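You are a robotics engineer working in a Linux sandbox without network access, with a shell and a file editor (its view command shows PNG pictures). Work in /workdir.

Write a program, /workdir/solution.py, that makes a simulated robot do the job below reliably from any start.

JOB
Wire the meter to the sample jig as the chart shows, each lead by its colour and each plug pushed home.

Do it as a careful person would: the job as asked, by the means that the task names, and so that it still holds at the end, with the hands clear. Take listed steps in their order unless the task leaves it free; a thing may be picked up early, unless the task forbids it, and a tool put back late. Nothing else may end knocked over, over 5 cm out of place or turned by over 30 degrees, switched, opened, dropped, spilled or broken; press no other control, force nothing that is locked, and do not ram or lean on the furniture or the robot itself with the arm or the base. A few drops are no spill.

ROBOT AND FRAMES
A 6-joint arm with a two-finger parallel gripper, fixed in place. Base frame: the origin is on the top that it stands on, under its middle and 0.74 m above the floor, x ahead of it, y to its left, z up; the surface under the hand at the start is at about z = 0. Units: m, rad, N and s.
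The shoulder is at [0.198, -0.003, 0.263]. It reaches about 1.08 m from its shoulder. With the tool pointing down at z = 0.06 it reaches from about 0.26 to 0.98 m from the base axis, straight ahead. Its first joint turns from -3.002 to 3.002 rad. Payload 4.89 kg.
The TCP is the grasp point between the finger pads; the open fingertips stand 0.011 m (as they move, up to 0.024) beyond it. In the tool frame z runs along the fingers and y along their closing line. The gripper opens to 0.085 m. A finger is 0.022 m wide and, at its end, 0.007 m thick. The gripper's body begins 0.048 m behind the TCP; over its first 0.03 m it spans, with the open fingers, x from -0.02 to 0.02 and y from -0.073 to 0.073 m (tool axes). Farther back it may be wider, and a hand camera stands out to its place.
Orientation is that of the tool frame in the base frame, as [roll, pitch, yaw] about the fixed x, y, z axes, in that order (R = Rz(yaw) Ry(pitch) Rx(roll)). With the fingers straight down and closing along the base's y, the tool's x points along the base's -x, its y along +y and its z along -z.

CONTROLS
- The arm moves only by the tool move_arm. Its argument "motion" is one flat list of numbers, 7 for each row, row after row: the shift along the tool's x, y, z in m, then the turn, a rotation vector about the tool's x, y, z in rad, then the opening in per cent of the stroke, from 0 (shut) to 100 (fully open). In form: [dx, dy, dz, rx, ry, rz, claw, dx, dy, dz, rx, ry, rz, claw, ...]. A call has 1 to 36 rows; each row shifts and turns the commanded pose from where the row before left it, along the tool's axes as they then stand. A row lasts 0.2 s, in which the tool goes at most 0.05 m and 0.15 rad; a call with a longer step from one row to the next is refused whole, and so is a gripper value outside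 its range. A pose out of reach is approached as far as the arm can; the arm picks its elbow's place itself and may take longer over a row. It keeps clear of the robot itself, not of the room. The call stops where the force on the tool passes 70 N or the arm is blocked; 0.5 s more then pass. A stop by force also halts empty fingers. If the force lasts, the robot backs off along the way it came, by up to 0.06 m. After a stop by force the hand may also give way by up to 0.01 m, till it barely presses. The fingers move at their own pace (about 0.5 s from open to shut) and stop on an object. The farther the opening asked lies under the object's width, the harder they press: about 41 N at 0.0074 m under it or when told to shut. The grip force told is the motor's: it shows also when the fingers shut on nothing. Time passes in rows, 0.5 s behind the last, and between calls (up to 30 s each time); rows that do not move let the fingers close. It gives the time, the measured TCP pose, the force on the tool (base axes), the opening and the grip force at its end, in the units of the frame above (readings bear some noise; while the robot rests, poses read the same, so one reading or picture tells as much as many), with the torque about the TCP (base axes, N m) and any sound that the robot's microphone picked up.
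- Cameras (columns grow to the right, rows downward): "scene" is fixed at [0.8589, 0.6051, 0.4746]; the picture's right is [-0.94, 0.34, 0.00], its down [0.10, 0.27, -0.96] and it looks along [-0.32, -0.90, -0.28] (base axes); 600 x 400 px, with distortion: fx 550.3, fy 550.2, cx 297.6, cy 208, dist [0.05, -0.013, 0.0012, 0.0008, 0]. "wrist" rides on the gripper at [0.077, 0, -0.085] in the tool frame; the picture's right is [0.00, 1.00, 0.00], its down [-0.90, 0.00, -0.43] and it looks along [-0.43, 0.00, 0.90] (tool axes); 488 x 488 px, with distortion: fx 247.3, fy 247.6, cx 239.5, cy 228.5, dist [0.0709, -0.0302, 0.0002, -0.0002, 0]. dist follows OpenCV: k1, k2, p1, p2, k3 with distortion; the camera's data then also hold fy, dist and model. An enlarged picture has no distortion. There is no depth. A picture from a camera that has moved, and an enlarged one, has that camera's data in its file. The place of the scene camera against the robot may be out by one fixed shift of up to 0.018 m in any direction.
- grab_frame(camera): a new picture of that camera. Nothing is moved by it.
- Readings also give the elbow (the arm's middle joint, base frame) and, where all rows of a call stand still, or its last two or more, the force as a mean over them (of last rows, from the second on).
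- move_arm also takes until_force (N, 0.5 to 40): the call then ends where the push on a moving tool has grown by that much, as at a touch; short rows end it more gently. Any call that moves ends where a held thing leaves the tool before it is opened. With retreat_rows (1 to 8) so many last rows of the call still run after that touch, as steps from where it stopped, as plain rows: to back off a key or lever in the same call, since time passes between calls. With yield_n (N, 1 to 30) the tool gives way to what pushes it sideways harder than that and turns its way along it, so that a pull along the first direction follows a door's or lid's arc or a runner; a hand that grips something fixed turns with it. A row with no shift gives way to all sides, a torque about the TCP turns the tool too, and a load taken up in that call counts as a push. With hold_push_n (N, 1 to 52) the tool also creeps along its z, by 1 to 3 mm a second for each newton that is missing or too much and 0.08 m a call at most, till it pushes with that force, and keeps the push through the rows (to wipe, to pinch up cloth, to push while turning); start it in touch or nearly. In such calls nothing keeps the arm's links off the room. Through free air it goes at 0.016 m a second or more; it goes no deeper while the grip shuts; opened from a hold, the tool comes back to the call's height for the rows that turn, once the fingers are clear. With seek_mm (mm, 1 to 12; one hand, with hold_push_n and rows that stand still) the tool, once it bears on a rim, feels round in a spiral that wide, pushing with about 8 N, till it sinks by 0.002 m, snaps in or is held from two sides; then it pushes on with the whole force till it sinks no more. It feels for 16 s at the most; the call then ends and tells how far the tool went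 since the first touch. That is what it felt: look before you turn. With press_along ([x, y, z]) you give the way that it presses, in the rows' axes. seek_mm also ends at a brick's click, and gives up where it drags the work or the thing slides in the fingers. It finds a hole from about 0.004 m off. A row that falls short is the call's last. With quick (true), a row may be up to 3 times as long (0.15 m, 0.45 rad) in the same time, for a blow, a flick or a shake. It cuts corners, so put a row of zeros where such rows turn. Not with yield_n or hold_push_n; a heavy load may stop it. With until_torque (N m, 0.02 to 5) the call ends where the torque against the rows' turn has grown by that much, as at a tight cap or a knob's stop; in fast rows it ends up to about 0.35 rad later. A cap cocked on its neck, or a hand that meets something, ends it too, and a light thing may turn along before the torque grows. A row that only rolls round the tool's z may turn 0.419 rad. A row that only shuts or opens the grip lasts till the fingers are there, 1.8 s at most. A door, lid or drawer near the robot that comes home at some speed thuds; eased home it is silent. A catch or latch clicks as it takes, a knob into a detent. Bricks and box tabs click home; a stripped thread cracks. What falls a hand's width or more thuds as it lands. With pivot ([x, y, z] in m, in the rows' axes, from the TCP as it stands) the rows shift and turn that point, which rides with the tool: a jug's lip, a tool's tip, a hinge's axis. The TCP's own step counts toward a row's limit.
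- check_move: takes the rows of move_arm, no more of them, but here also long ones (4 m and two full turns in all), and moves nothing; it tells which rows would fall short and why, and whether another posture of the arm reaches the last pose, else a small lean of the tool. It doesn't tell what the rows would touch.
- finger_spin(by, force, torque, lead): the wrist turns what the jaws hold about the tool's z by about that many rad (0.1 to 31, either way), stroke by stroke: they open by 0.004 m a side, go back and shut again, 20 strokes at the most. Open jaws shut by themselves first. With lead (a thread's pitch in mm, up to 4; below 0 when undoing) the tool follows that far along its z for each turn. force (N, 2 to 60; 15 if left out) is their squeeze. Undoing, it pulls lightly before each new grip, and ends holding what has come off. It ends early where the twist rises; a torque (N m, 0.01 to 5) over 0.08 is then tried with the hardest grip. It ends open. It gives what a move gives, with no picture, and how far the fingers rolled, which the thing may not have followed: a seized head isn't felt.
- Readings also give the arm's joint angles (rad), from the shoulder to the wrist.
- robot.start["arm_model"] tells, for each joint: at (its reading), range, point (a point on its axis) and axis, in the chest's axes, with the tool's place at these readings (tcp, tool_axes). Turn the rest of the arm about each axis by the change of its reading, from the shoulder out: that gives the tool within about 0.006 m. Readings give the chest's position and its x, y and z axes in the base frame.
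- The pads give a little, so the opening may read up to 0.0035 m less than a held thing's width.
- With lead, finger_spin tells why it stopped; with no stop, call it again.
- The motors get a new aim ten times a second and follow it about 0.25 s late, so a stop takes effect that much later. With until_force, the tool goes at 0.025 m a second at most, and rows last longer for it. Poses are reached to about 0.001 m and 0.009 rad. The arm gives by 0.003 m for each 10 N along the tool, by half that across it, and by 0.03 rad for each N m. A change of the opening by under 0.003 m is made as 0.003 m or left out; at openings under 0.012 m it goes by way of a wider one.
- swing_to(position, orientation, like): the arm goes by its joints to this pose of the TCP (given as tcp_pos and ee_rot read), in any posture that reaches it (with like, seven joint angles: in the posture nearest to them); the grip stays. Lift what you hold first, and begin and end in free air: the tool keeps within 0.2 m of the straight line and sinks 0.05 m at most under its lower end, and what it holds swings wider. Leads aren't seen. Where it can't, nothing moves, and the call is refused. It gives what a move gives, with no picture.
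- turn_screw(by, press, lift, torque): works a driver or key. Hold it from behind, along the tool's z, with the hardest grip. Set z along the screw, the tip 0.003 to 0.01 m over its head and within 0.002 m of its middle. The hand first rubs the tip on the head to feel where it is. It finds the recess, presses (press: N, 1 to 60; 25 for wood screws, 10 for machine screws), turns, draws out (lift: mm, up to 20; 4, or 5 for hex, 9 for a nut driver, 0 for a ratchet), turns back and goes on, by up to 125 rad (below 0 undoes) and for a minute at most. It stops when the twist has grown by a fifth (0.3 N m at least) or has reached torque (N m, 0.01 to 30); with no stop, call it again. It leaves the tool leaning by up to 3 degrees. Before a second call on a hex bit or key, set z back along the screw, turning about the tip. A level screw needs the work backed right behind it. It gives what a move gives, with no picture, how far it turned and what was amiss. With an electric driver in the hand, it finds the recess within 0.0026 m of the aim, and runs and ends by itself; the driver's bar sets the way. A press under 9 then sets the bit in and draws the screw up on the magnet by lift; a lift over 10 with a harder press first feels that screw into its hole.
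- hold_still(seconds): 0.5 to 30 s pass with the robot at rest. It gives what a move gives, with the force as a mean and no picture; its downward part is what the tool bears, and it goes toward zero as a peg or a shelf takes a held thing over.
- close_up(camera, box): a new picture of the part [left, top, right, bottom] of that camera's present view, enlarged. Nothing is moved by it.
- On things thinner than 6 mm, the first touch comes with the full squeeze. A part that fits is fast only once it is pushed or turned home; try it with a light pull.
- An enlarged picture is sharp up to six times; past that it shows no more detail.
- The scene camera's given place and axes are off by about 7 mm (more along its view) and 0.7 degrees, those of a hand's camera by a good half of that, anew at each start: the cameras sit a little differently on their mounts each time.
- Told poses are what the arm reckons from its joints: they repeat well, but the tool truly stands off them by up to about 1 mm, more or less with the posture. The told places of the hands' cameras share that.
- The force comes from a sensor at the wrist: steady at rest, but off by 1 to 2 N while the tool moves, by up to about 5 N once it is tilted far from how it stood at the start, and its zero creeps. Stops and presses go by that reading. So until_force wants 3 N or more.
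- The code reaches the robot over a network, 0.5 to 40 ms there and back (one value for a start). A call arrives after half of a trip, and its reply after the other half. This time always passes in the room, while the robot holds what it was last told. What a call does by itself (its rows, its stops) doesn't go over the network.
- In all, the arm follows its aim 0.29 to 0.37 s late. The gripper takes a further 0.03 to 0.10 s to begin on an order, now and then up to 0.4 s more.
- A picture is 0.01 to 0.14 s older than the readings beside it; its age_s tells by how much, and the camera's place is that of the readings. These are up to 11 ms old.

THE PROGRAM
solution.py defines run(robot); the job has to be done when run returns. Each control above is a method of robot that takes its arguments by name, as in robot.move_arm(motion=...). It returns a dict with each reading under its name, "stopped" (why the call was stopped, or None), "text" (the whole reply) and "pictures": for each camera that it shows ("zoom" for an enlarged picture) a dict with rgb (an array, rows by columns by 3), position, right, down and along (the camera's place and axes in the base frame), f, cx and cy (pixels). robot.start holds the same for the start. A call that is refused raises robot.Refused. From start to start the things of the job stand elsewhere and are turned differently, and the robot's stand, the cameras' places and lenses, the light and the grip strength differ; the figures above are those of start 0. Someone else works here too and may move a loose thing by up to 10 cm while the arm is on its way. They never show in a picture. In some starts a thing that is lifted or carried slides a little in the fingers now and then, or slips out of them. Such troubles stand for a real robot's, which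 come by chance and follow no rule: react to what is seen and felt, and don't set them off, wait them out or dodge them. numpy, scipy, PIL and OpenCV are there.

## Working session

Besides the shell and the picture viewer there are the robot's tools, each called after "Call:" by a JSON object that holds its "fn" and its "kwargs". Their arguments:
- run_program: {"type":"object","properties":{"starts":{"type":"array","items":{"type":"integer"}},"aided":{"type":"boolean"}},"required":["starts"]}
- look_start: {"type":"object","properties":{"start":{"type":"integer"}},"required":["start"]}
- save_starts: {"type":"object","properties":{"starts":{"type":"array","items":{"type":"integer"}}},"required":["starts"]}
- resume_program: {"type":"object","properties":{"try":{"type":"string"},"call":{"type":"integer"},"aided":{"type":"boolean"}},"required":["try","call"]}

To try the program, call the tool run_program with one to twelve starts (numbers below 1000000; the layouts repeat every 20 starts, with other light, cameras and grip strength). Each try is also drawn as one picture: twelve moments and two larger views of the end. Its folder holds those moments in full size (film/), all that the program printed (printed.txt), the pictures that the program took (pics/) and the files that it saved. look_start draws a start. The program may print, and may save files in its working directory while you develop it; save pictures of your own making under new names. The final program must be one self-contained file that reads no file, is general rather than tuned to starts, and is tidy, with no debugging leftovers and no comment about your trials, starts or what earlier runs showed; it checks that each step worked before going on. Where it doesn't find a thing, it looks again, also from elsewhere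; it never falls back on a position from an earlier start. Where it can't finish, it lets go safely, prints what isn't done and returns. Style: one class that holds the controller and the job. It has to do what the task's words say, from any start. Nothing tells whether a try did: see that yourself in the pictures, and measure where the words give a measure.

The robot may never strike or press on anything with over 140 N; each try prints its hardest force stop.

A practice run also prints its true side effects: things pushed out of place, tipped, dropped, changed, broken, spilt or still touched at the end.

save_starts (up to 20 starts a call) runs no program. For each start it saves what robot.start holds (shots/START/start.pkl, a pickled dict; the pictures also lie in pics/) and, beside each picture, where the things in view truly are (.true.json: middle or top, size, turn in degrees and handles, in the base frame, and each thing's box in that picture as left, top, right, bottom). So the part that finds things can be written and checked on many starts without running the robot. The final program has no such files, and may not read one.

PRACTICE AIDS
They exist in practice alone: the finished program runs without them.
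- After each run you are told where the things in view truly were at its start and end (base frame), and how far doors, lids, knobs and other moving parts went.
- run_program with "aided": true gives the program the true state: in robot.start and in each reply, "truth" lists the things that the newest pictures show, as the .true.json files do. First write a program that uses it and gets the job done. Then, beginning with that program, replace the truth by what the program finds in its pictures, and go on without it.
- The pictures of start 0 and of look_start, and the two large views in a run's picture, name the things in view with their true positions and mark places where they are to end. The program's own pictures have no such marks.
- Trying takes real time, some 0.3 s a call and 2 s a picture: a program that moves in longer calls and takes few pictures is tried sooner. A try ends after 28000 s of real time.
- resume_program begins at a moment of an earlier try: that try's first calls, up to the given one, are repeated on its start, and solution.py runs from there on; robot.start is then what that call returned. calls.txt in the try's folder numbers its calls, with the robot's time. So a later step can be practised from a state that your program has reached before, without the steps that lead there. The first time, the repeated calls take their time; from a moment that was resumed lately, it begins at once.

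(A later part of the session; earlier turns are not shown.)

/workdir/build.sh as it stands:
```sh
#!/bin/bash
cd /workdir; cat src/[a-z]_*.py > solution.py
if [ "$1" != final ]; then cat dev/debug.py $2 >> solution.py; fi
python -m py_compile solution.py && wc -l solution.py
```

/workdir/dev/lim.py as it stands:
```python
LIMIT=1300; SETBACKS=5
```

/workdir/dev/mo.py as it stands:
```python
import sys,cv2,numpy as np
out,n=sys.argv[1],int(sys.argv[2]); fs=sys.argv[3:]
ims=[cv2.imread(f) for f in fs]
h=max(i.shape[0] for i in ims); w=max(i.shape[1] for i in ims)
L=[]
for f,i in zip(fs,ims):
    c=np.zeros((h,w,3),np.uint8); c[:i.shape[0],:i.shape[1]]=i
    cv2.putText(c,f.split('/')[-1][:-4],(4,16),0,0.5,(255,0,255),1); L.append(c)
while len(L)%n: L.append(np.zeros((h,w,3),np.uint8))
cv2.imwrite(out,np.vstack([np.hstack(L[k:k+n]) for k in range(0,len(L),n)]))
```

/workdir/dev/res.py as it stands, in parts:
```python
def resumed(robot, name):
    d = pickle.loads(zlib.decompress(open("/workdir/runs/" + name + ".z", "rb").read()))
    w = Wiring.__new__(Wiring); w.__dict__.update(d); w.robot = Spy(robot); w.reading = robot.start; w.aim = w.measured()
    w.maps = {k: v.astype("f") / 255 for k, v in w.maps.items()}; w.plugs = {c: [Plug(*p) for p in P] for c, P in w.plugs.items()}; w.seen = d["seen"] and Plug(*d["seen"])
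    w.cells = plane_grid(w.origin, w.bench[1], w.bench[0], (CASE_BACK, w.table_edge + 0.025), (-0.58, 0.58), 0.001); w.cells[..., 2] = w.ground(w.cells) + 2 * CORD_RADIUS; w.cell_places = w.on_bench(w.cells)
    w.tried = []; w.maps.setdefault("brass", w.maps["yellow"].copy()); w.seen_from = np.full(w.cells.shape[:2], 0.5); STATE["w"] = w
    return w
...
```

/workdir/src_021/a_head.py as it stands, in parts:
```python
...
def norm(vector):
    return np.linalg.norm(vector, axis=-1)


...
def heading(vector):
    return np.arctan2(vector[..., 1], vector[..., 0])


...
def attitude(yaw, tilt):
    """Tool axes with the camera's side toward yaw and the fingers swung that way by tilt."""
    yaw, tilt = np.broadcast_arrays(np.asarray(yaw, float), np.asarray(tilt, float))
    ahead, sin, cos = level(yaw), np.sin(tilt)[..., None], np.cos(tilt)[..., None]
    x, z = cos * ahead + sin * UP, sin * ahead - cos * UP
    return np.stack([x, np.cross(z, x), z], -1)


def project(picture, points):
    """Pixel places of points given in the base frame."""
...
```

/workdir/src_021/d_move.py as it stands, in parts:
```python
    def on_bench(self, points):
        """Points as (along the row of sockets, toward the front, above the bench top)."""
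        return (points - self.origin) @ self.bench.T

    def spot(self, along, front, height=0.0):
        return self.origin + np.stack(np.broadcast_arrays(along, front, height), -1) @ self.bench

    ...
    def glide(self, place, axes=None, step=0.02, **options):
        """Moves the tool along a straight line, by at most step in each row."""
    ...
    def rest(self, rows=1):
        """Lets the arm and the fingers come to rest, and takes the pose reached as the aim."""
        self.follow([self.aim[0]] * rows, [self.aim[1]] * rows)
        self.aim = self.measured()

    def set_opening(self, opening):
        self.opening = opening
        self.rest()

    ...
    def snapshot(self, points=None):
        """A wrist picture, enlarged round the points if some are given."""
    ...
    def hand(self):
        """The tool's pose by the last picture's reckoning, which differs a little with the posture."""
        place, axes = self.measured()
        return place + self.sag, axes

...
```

```bash
cd /workdir && awk '$1>=570 && $1<=720' runs/021_start22/log.txt | cut -c1-190; echo; awk '$1>=225 && $1<=330' runs/021_start24/log.txt | cut -c1-190; echo;  awk '$1>=155 && $1<=260' runs/021_start26/log.txt | cut -c1-190; echo; awk '$1>=450 && $1<=500 || $1>=640 && $1<=790' runs/021_start32/log.txt | cut -c1-190; ls runs/021_start22/{fit,map}_4[2-7]*
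```

```text
  580 #406 enter 12.2 [0. 0. 0.] False
  584 #410 touch 0.0096 5.1 [-0.3, 1.7, 1.8]
  589 #413 press 32 0.0076 0.0 25.4 -0.1 [-1.3, 1.7, 2.0] True
  606 #426 survey {'gre': (2, 1)}
  606 #426 next_plug (green([-91 258   6] h100 p0), 4) 
  614 #432 measure None m0.04
  614 #432 Setback: the green plug wasn't seen from near.
  628 #443 survey {'gre': (2, 1)}
  628 #443 next_plug (green([-127  257    6] h95 p0), 4) 
  635 #449 measure None m0.00
  635 #449 Setback: the green plug wasn't seen from near.
  650 #460 survey {'gre': (2, 1)}
  650 #460 next_plug (green([-282  289    6] h90 p0), 4) 
  658 #463 measure None m0.00
  658 #463 Setback: the green plug wasn't seen from near.
  671 #470 !! ['heard: thud']
  676 #474 survey {'gre': (2, 1)}
  676 #474 next_plug (green([ 32 206   6] h-55 p0), 4) 
  683 #480 measure green([ 31 205   6] h-59 p0) m0.71
  683 #480 > plug_in (green([ 31 205   6] h-59 p0), grip(c0.00 [ 17 230  27] o19.5)) {'socket': 4}
  699 #487 take 0.0127 
  699 #487 in_hand held(green f=[-11.   0.  33.] tilt=55.1) 
  708 #491 sight_held held(green f=[-9.9  0.3 34.4] tilt=53.7) m0.74
  711 #494 sight_held held(green f=[-9.9  0.1 33.8] tilt=54.9) m0.74
  711 #495 ring 4 None
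  717 #498 enter 9.4 [0.5 0.6 0. ] False

  234 #173 survey {'yel': (1, 0), 'blu': (2, 1), 'bla': (2, 1), 'gre': (2, 1)}
  234 #173 next_plug (yellow([-145   70    6] h-170 p0), 1) 
  242 #179 measure yellow([-146   71    6] h-171 p0) m0.71
  242 #179 > shift_plug (yellow([-146   71    6] h-171 p0), grip(c1.00 [-132   73   32] o37.0)) 
  242 #179 free_place yellow([-162  160    6] h-180 p0) 
  254 #185 take 0.0297 
  254 #185 in_hand held(yellow f=[-0.4 14.8 28. ] tilt=150.6) 
  254 #186 !! ['stopped in row 3: the held thing left the tool; the commanded pose is now the measured one']
  255 #186 > lay_down (held(yellow f=[-0.4 14.8 28. ] tilt=150.6), yellow([-162  160    6] h-180 p0)) 
  277 #199 survey {'yel': (1, 0), 'blu': (2, 1), 'bla': (2, 1), 'gre': (2, 1)}
  277 #199 next_plug (yellow([-143   71    6] h-170 p0), 1) 
  286 #205 measure yellow([-142   72    6] h-170 p0) m0.70
  286 #205 > pull_cord (yellow([-142   72    6] h-170 p0), grip(c1.05 [-12  81  25] o11.5)) 
  297 #210 take 0.0025 
  323 #225 survey {'yel': (1, 0), 'blu': (2, 1), 'bla': (2, 1), 'gre': (2, 1)}
  323 #225 next_plug (yellow([-96 146   6] h-170 p0), 1) 
  330 #231 measure yellow([-96 147   6] h-168 p0) m0.71
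  330 #231 > plug_in (yellow([-96 147   6] h-168 p0), grip(c0.00 [-69 152  27] o19.5)) {'socket': 1}

  159 #115 survey {'red': (2, 0), 'yel': (2, 0), 'blu': (2, 0), 'bla': (2, 0), 'gre': (1, 0)}
  159 #115 next_plug (green([211  78   6] h10 p0), 7) 
  166 #121 measure green([211  78   6] h7 p0) m0.71
  166 #121 > shift_plug (green([211  78   6] h7 p0), grip(c1.00 [196  75  32] o37.0)) 
  166 #121 free_place green([139 115   6] h17 p0) 
  178 #127 take 0.0287 
  178 #127 in_hand held(green f=[ -0.4 -15.8  28.2] tilt=-166.3) 
  178 #128 !! ['stopped in row 3: the held thing left the tool; the commanded pose is now the measured one']
  179 #128 > lay_down (held(green f=[ -0.4 -15.8  28.2] tilt=-166.3), green([139 115   6] h17 p0)) 
  203 #141 survey {'red': (2, 0), 'yel': (2, 0), 'blu': (2, 0), 'bla': (2, 0), 'gre': (1, 0)}
  203 #141 next_plug (green([183  70   6] h-4 p0), 7) 
  212 #147 measure green([185  70   6] h-5 p0) m0.72
  212 #147 > pull_cord (green([185  70   6] h-5 p0), grip(c1.36 [16 82 25] o11.5)) 
  221 #152 take 0.0033 
  249 #167 survey {'red': (2, 0), 'yel': (2, 0), 'blu': (2, 1), 'bla': (2, 1), 'gre': (1, 0)}
  249 #167 next_plug (green([120 115   6] h-19 p0), 7) 
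  257 #173 measure green([120 115   6] h-18 p0) m0.71
  257 #173 > plug_in (green([120 115   6] h-18 p0), grip(c0.12 [ 93 124  27] o19.5)) {'socket': 7}

  457 #334 survey {'bla': (2, 0), 'gre': (2, 1)}
  457 #334 next_plug (black([194  52   6] h0 p0), None) 
  464 #340 measure black([195  55   6] h-7 p0) m0.41
  464 #340 > shift_plug (black([195  55   6] h-7 p0), grip(c1.00 [181  62  32] o37.0)) 
  464 #340 free_place black([203 115   6] h0 p0) 
  475 #346 take 0.0297 
  475 #346 in_hand held(black f=[ -5.6 -15.5  27.1] tilt=155.5) 
  475 #347 !! ['stopped in row 3: the held thing left the tool; the commanded pose is now the measured one']
  476 #347 > lay_down (held(black f=[ -5.6 -15.5  27.1] tilt=155.5), black([203 115   6] h0 p0)) 
  497 #360 survey {'bla': (2, 0), 'gre': (2, 1)}
  497 #360 next_plug (green([258  67   6] h-4 p0), 7) 
  654 #472 survey {'bla': (2, 0)}
  654 #472 next_plug (black([194  53   6] h4 p0), None) 
  662 #478 measure black([194  57   6] h-9 p0) m0.48
  662 #478 > pull_cord (black([194  57   6] h-9 p0), grip(c1.41 [19 84 25] o11.5)) 
  671 #483 take 0.0031 
  699 #498 survey {'bla': (2, 0)}
  699 #498 next_plug (black([-321   54    6] h-110 p0), 3) 
  705 #501 measure black([-321   52    6] h-108 p0) m0.73
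  705 #501 > plug_in (black([-321   52    6] h-108 p0), grip(c0.00 [-312   79   27] o19.5)) {'socket': 3}
  714 #507 take 0.0129 
  714 #507 in_hand held(black f=[-11.1   0.   32.2] tilt=54.9) 
  723 #511 sight_held held(black f=[-10.7   0.6  33.9] tilt=54.7) m0.69
  726 #514 ring 3 None
  732 #517 enter 12.8 [0.2 0.3 0. ] False
  737 #521 touch 0.0095 3.4 [-0.5, -0.7, 0.0]
  742 #524 press 32 0.0076 -0.1 29.1 -0.1 [-0.4, -2.6, 2.8] True
  755 #535 !! ['heard: thud']
  758 #537 survey {'bla': (1, 0)}
  758 #537 next_plug (black([181 165   6] h109 p0), 9) 
  766 #543 measure black([183 165   5] h111 p-8) m0.63
  766 #543 > plug_in (black([183 165   5] h111 p-8), grip(c0.33 [192 142  29] o21.6)) {'socket': 9}
  776 #549 take 0.0129 
  776 #549 in_hand held(black f=[-9.6  0.  33.8] tilt=51.1) 
  781 #553 sight_held held(black f=[-9.2  0.6 34.2] tilt=49.6) m0.70
  784 #556 ring 9 [-0. -1.]
runs/021_start22/fit_432.jpg
runs/021_start22/fit_449.jpg
runs/021_start22/fit_463.jpg
runs/021_start22/map_426.png
runs/021_start22/map_443.png
runs/021_start22/map_460.png
runs/021_start22/map_474.png
```

```bash
cd /workdir && python dev/mo.py o.png 2 runs/021_start22/map_{426,443,460,474}.png runs/021_start32/map_{498,537}.png && ls runs/021_start22/pics/ | grep png | awk -F_ '$1>=405 && $1<=480' | tr '\n' ' '; ls runs/021_start32/pics/ | grep png | awk -F_ '$1>=505 && $1<=545' | tr '\n' ' '; sed -n '412,428p' runs/021_start22/calls.txt | cut -c1-150
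```

```text
405_zoom.png 417_zoom.png 420_zoom.png 423_zoom.png 426_zoom.png 429_zoom.png 432_zoom.png 440_zoom.png 443_zoom.png 467_zoom.png 470_zoom.png 473_zoom.png 476_zoom.png 479_zoom.png 514_zoom.png 517_zoom.png 520_zoom.png 523_zoom.png 526_zoom.png 541_zoom.png 544_zoom.png 412 587.4 s move_arm
413 589.3 s move_arm
414 591.1 s move_arm
415 593.1 s move_arm
416 594.0 s move_arm
417 595.8 s move_arm
418 598.2 s move_arm
419 599.0 s move_arm
420 599.1 s close_up
421 601.9 s move_arm
422 602.8 s move_arm
423 602.8 s close_up
424 605.2 s move_arm
425 606.1 s move_arm
426 606.1 s close_up
427 609.6 s move_arm
428 610.5 s move_arm
```

View /workdir/o.png

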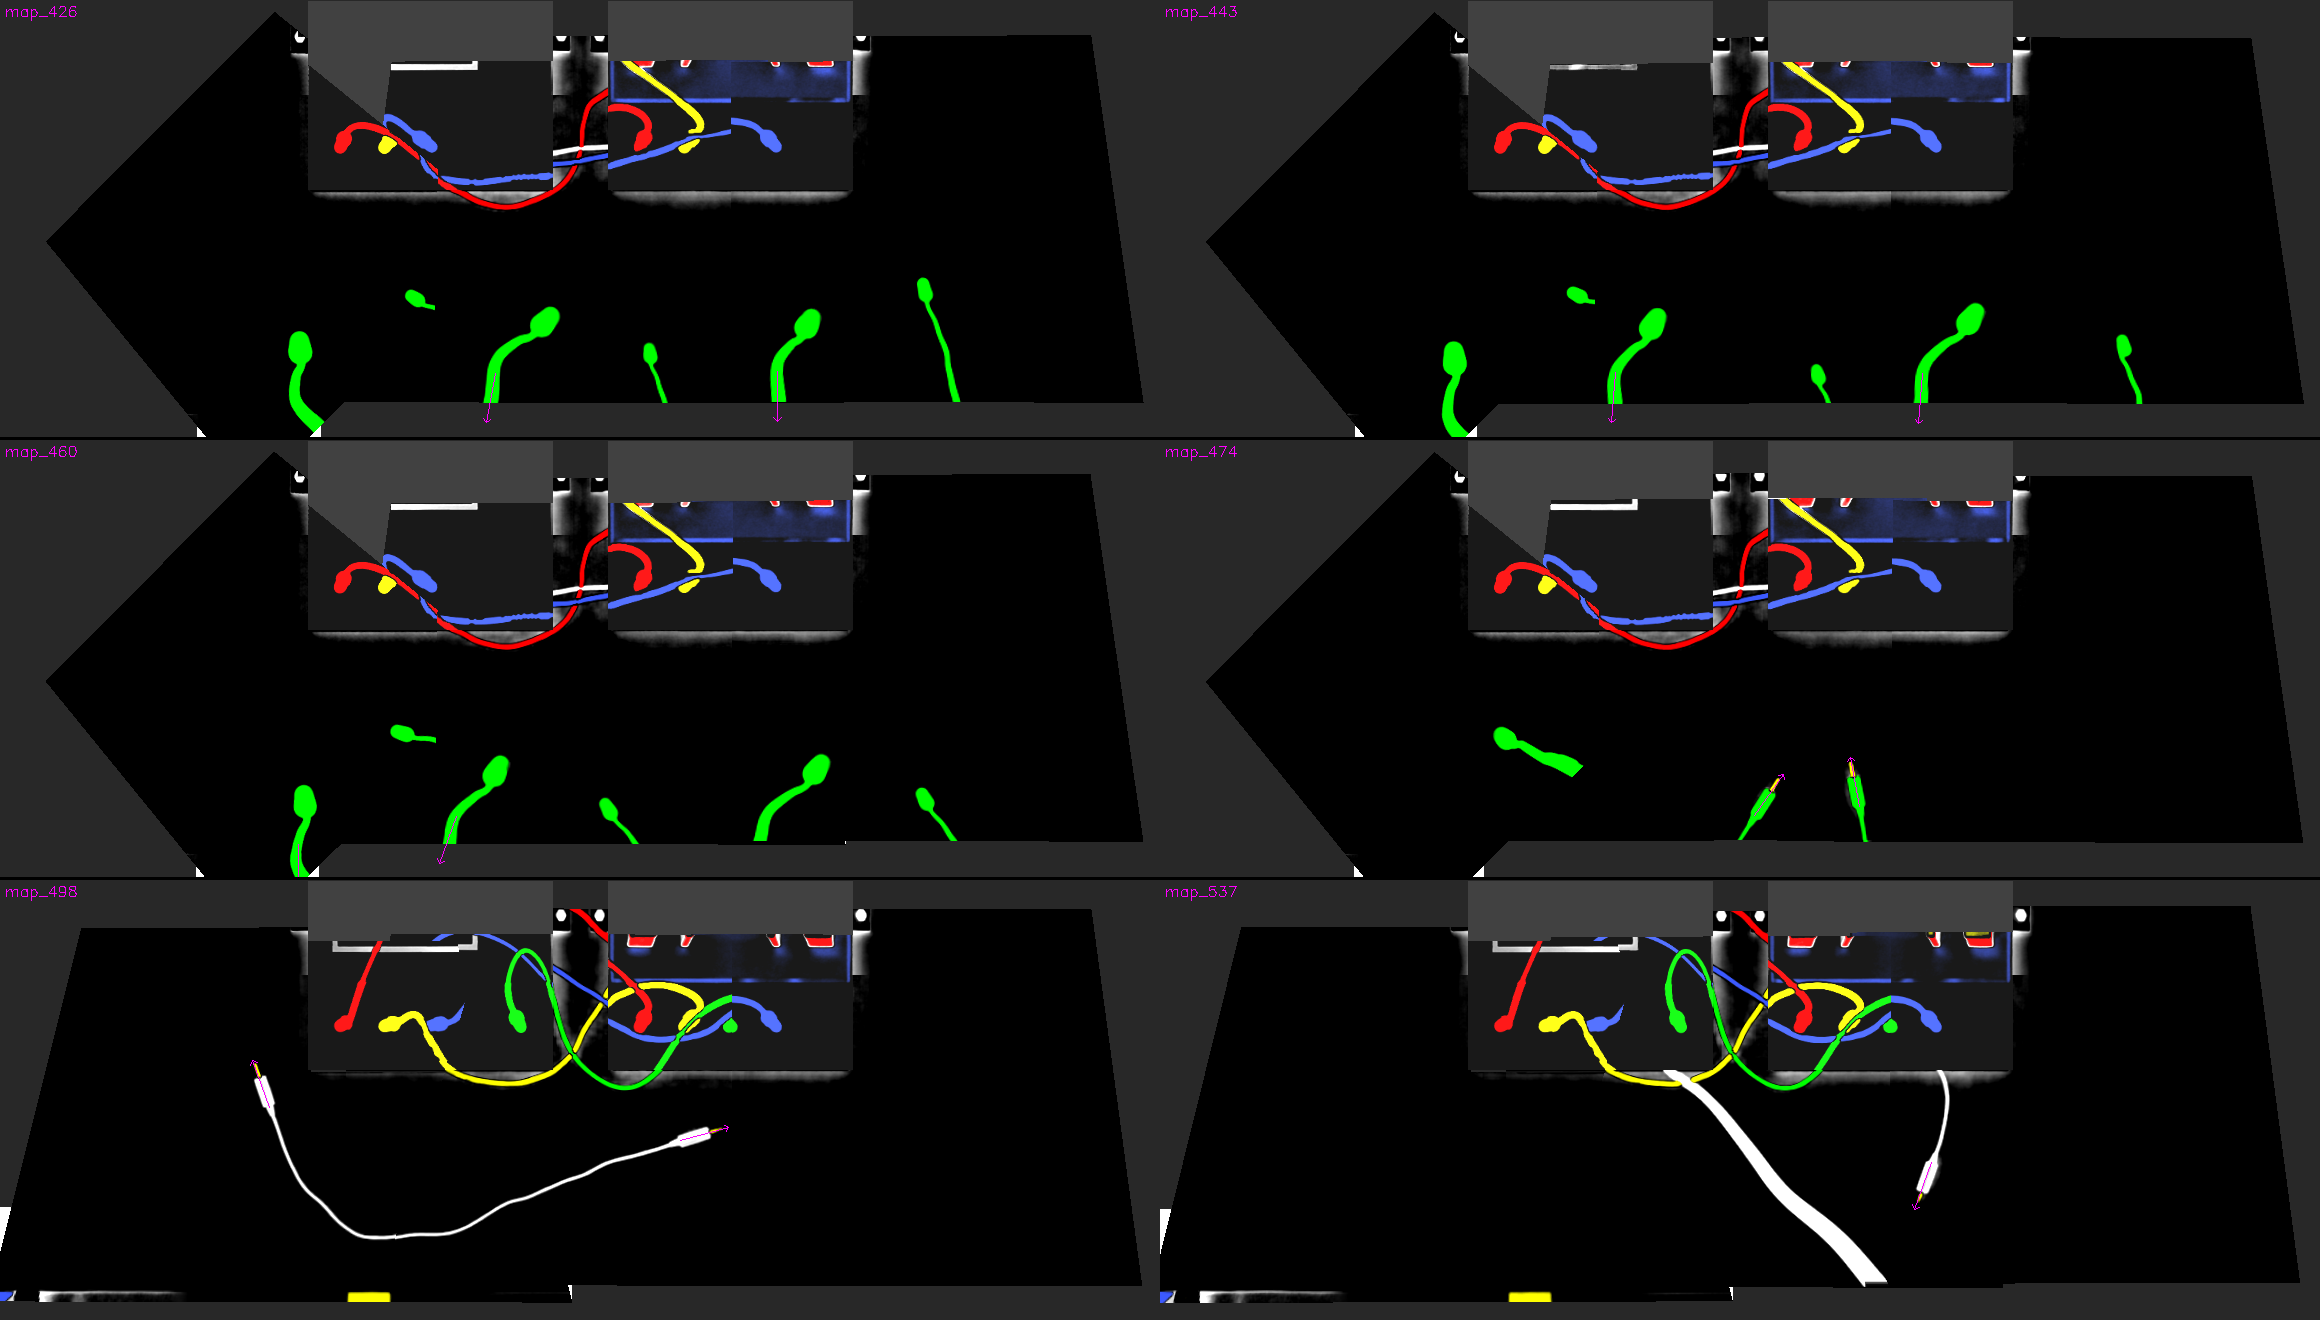

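```bash
cd /workdir && ls runs/021_start22/film runs/021_start32/film | tr '\n' ' '; python dev/mo.py o.png 4 runs/021_start22/{fit_401,fit_402,fit_403,ring_403}.jpg 2>/dev/null; ls runs/021_start22/{fit,ring}_3[89]* runs/021_start22/{fit,ring}_40* runs/021_start32/{fit,ring}_5[01]*; awk '$1>=530 && $1<=590' runs/021_start22/log.txt | cut -c1-170; ls runs/021_start22/pics | tail -5
```

```text
runs/021_start22/film: 00_0s.png 01_38s.png 02_71s.png 03_103s.png 04_146s.png 05_206s.png 06_257s.png 07_359s.png 08_498s.png 09_649s.png 10_728s.png 11_819s.png  runs/021_start32/film: 00_0s.png 01_36s.png 02_68s.png 03_103s.png 04_147s.png 05_208s.png 06_265s.png 07_373s.png 08_516s.png 09_673s.png 10_746s.png 11_831s.png runs/021_start22/fit_384.jpg
runs/021_start22/fit_394.jpg
runs/021_start22/fit_394.pkl
runs/021_start22/ring_397.jpg
runs/021_start32/fit_501.jpg
runs/021_start32/fit_511.jpg
runs/021_start32/fit_511.pkl
runs/021_start32/ring_514.jpg
  536 #378 survey {'bla': (1, 0), 'gre': (2, 0)}
  536 #378 next_plug (black([-11 115   6] h10 p0), 9) 
  543 #384 measure black([-11 117   6] h4 p0) m0.44
  543 #384 > plug_in (black([-11 117   6] h4 p0), grip(c0.05 [-40 115  27] o19.5)) {'socket': 9}
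  553 #390 take 0.0127 
  553 #390 in_hand held(black f=[-11.    0.   32.7] tilt=55.0) 
  560 #394 sight_held held(black f=[-10.9   0.7  34.7] tilt=55.6) m0.83
  563 #397 ring 9 [ 1.  -0.2]
  580 #406 enter 12.2 [0. 0. 0.] False
  584 #410 touch 0.0096 5.1 [-0.3, 1.7, 1.8]
  589 #413 press 32 0.0076 0.0 25.4 -0.1 [-1.3, 1.7, 2.0] True
617_zoom.png
620_zoom.json
620_zoom.png
623_zoom.json
623_zoom.pngls: cannot access 'runs/021_start22/fit_40*': No such file or directory
ls: cannot access 'runs/021_start22/ring_40*': No such file or directory
```

View /workdir/runs/021_start22/film.png

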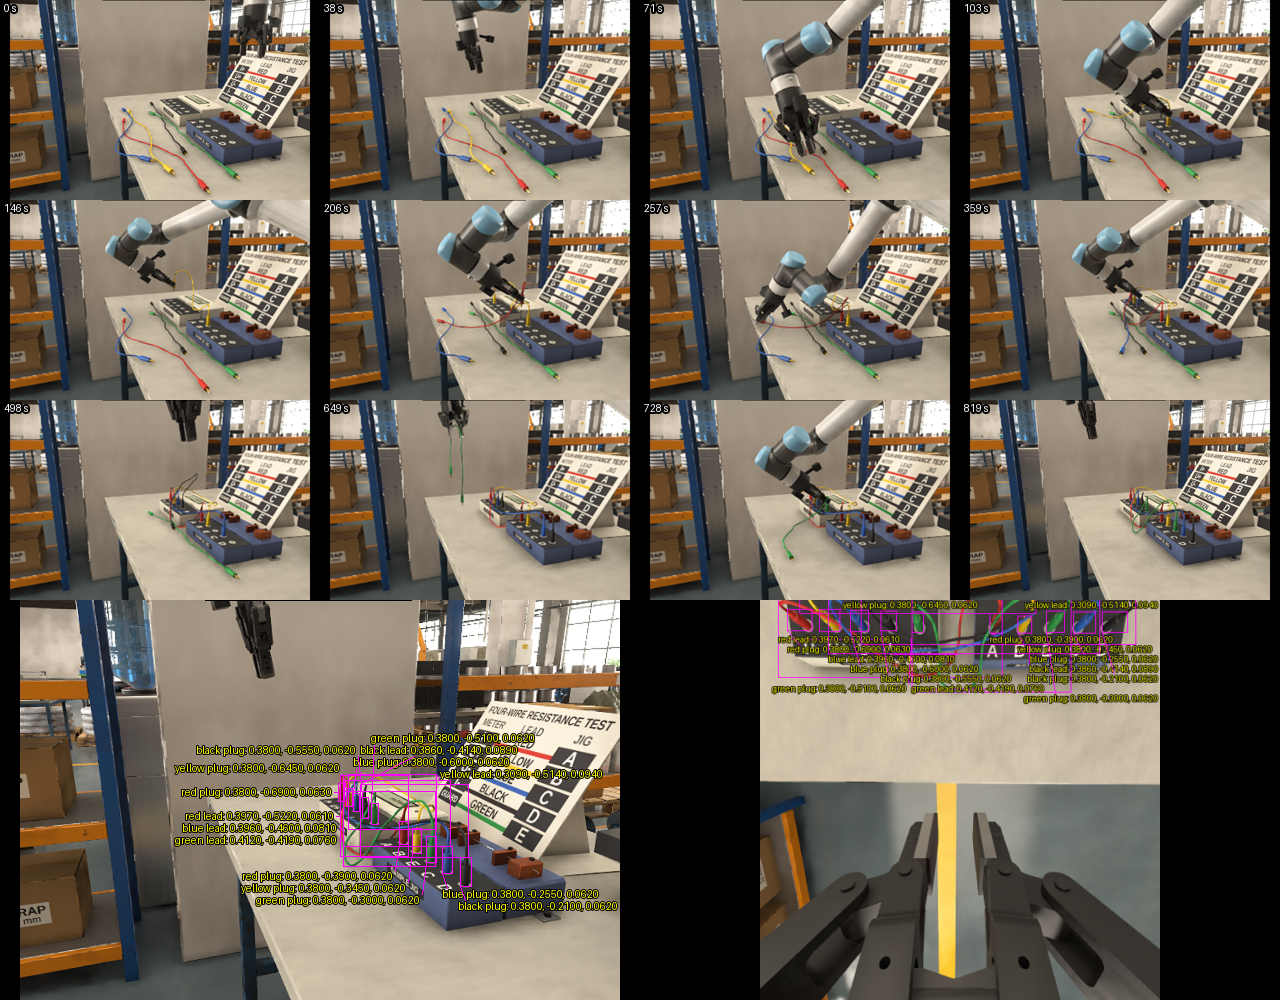

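```bash
cd /workdir && python - <<'EOF'
import cv2,numpy as np,glob
R='runs/021_start22/'; Q='runs/021_start32/'
fs=[R+'fit_394.jpg',R+'ring_397.jpg',R+'film/09_649s.png',Q+'fit_511.jpg',Q+'ring_514.jpg',Q+'film/10_746s.png']
L=[cv2.resize(cv2.imread(f),(600,400) if 'film' in f else (400,400)) for f in fs]
m=cv2.imread(R+'map_378.png'); m=np.pad(m,((0,0),(0,1400-m.shape[1]),(0,0)))
cv2.imwrite('o.png',np.vstack([np.hstack(L[:3]),np.hstack(L[3:]),m]))
EOF
```

```text
(no output)
```

View /workdir/o.png

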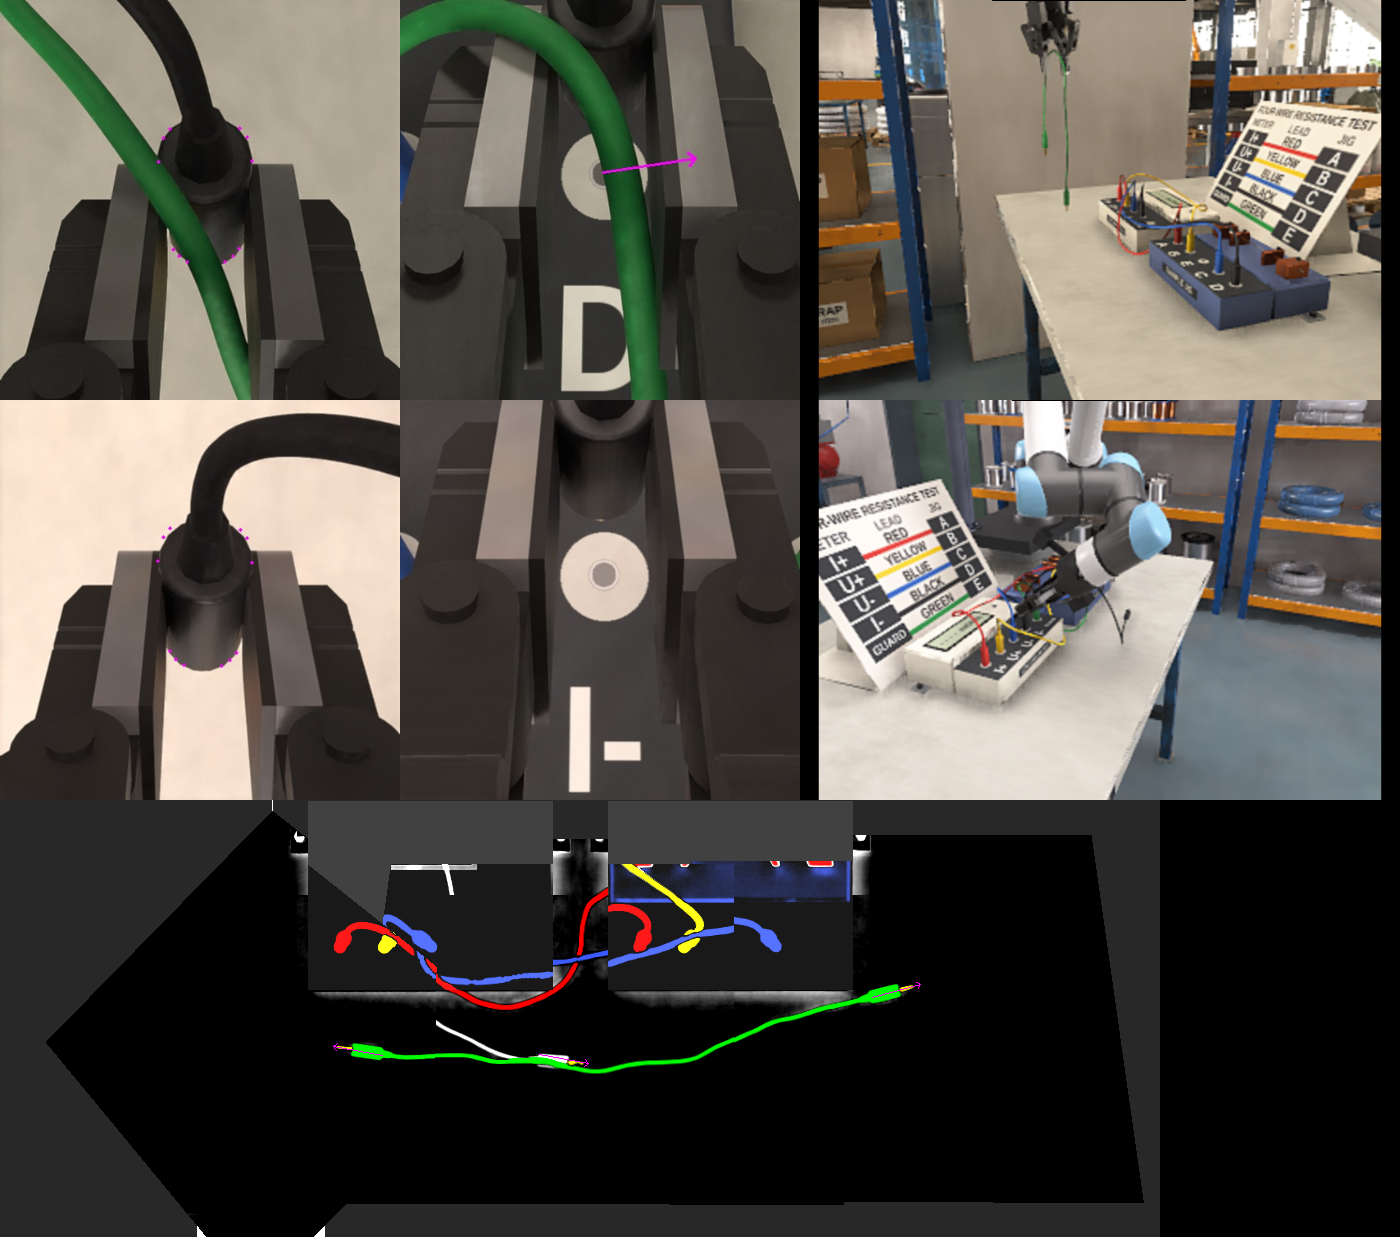

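```bash
cd /workdir && cat > dev/x4.py <<'EOF'
def both(w, tag):
    p = w.robot.grab_frame(camera="scene")["pictures"]["scene"]; c = project(p, w.aim[0]); h = 0.22 * p["f"] / norm(w.aim[0] - p["position"])
    c = np.clip(c, h, np.array(p["rgb"].shape[1::-1]) - h)
    z = w.robot.close_up(camera="scene", box=[float(x) for x in np.r_[c - h, c + h]])["pictures"]["zoom"]
    q = w.snapshot(); pickle.dump((q, w.hand(), w.opening), open("wide_%03d.pkl" % STATE["n"], "wb"))
    im = np.vstack([cv2.resize(x["rgb"], (360, 360), interpolation=cv2.INTER_AREA) for x in (z, q)])
    cv2.imwrite("b%03d_%s.jpg" % (STATE["n"], tag), im[..., ::-1])
def experiment(robot):
    w = resumed(robot, "021_start32/state_501" if robot.start["time_s"] > 700 else "021_start22/state_384"); w.opening = 0.021
    both(w, "out")
    along = w.on_bench(w.aim[0])[0]; yaw = heading(-w.bench[1])
    w.glide(w.aim[0] - 0.07 * w.aim[1][:, 2]); both(w, "far")
    w.glide(w.spot(along, 0.16, 0.17), attitude(yaw, 0.0)); both(w, "vert")
    w.set_opening(0.0)
    for roll in (0.8, -0.8):
        a = attitude(yaw, 0.0) @ Rotation.from_rotvec([roll, 0, 0]).as_matrix()
        w.glide(w.aim[0], a); w.rest(2); both(w, "roll")
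    w.glide(w.aim[0], attitude(yaw, 0.0)); w.set_opening(0.085); both(w, "open")
EOF
./build.sh dev "dev/lim.py dev/res.py dev/x4.py"; sed -n '524,531p' runs/021_start32/calls.txt
```

```text
1603 solution.py
524 741.9 s move_arm
525 743.6 s move_arm
526 745.4 s move_arm
527 746.3 s move_arm
528 747.9 s move_arm
529 750.7 s move_arm
530 751.6 s move_arm
531 751.6 s close_up
```

Call:
{"fn": "resume_program", "kwargs": {"try": "021_start32", "call": 528}}

```text
start 32: the program ran to its end; ended at 766 s after 27 calls; force stops 0; side effects: none; picture: runs/022_start32/film.png
truly, at the start (base frame, m): red lead middle [0.529, -0.534, 0.003]; red plug middle [0.508, -0.801, 0.007], turned -18.0 degrees; red plug middle [0.551, -0.267, 0.007], turned -84.0 degrees; yellow lead middle [0.522, -0.414, 0.003]; yellow plug middle [0.514, -0.681, 0.006], turned -3.0 degrees; yellow plug middle [0.53, -0.146, 0.006], turned 179.0 degrees; blue lead middle [0.481, -0.417, 0.003]; blue plug middle [0.469, -0.685, 0.006], turned -3.0 degrees; blue plug middle [0.493, -0.15, 0.006], turned 178.0 degrees; black lead middle [0.448, -0.549, 0.005]; black plug middle [0.416, -0.784, 0.006], turned 26.0 degrees; black plug middle [0.425, -0.328, 0.006], turned -138.0 degrees; green lead middle [0.417, -0.472, 0.003]; green plug middle [0.436, -0.739, 0.007], turned 180.0 degrees; green plug middle [0.398, -0.204, 0.007], turned 0.0 degrees; wiring chart middle [0.059, -0.559, 0.133], turned 93.0 degrees
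truly, at the end (base frame, m): red lead middle [0.264, -0.554, 0.1]; red plug middle [0.33, -0.69, 0.062], turned -116.0 degrees; red plug middle [0.33, -0.39, 0.062], turned 2.0 degrees; yellow lead middle [0.344, -0.493, 0.057]; yellow plug middle [0.33, -0.645, 0.062], turned -179.0 degrees; yellow plug middle [0.33, -0.345, 0.062], turned 11.0 degrees; blue lead middle [0.312, -0.44, 0.086]; blue plug middle [0.33, -0.6, 0.062], turned -134.0 degrees; blue plug middle [0.33, -0.255, 0.062], turned 10.0 degrees; black lead middle [0.487, -0.59, 0.06]; black plug middle [0.33, -0.555, 0.062], turned 9.0 degrees; black plug middle [0.567, -0.45, 0.007], turned 24.0 degrees; green lead middle [0.337, -0.425, 0.066]; green plug middle [0.33, -0.51, 0.062], turned -177.0 degrees; green plug middle [0.33, -0.3, 0.062], turned 106.0 degrees; wiring chart middle [0.059, -0.559, 0.133], turned 93.0 degrees
```

Call:
{"fn": "resume_program", "kwargs": {"try": "021_start22", "call": 417}}

```text
start 22: the program ran to its end; ended at 614 s after 27 calls; force stops 0; side effects: none; picture: runs/023_start22/film.png
truly, at the start (base frame, m): red lead middle [0.574, -0.362, 0.003]; red plug middle [0.613, -0.612, 0.006], turned 166.0 degrees; red plug middle [0.522, -0.109, 0.006], turned -1.0 degrees; yellow lead middle [0.567, -0.462, 0.004]; yellow plug middle [0.568, -0.727, 0.006], turned -180.0 degrees; yellow plug middle [0.572, -0.199, 0.006], turned 12.0 degrees; blue lead middle [0.624, -0.506, 0.002]; blue plug middle [0.587, -0.761, 0.006], turned -173.0 degrees; blue plug middle [0.612, -0.272, 0.006], turned 41.0 degrees; black lead middle [0.464, -0.549, 0.003]; black plug middle [0.434, -0.815, 0.007], turned -24.0 degrees; black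 plug middle [0.494, -0.283, 0.007], turned 178.0 degrees; green lead middle [0.442, -0.401, 0.003]; green plug middle [0.479, -0.664, 0.007], turned -164.0 degrees; green plug middle [0.428, -0.134, 0.006], turned 2.0 degrees; wiring chart middle [0.084, -0.481, 0.133], turned 83.0 degrees
truly, at the end (base frame, m): red lead middle [0.398, -0.524, 0.061]; red plug middle [0.38, -0.39, 0.062], turned 3.0 degrees; yellow lead middle [0.31, -0.514, 0.094]; yellow plug middle [0.38, -0.345, 0.062], turned -9.0 degrees; blue lead middle [0.396, -0.462, 0.081]; blue plug middle [0.38, -0.6, 0.062], turned -161.0 degrees; blue plug middle [0.38, -0.255, 0.062], turned -113.0 degrees; black lead middle [0.386, -0.414, 0.089]; black plug middle [0.38, -0.555, 0.062], turned -179.0 degrees; black plug middle [0.38, -0.21, 0.062], turned -136.0 degrees; green lead middle [0.593, -0.203, 0.003]; green plug middle [0.502, -0.269, 0.007], turned -102.0 degrees; green plug middle [0.417, -0.122, 0.007], turned 94.0 degrees
```

```bash
cd /workdir && python dev/mo.py o.png 6 runs/022_start32/b0*.jpg runs/023_start22/b0*.jpg; cat runs/022_start32/log.txt runs/023_start22/log.txt
```

```text
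(no output)
```

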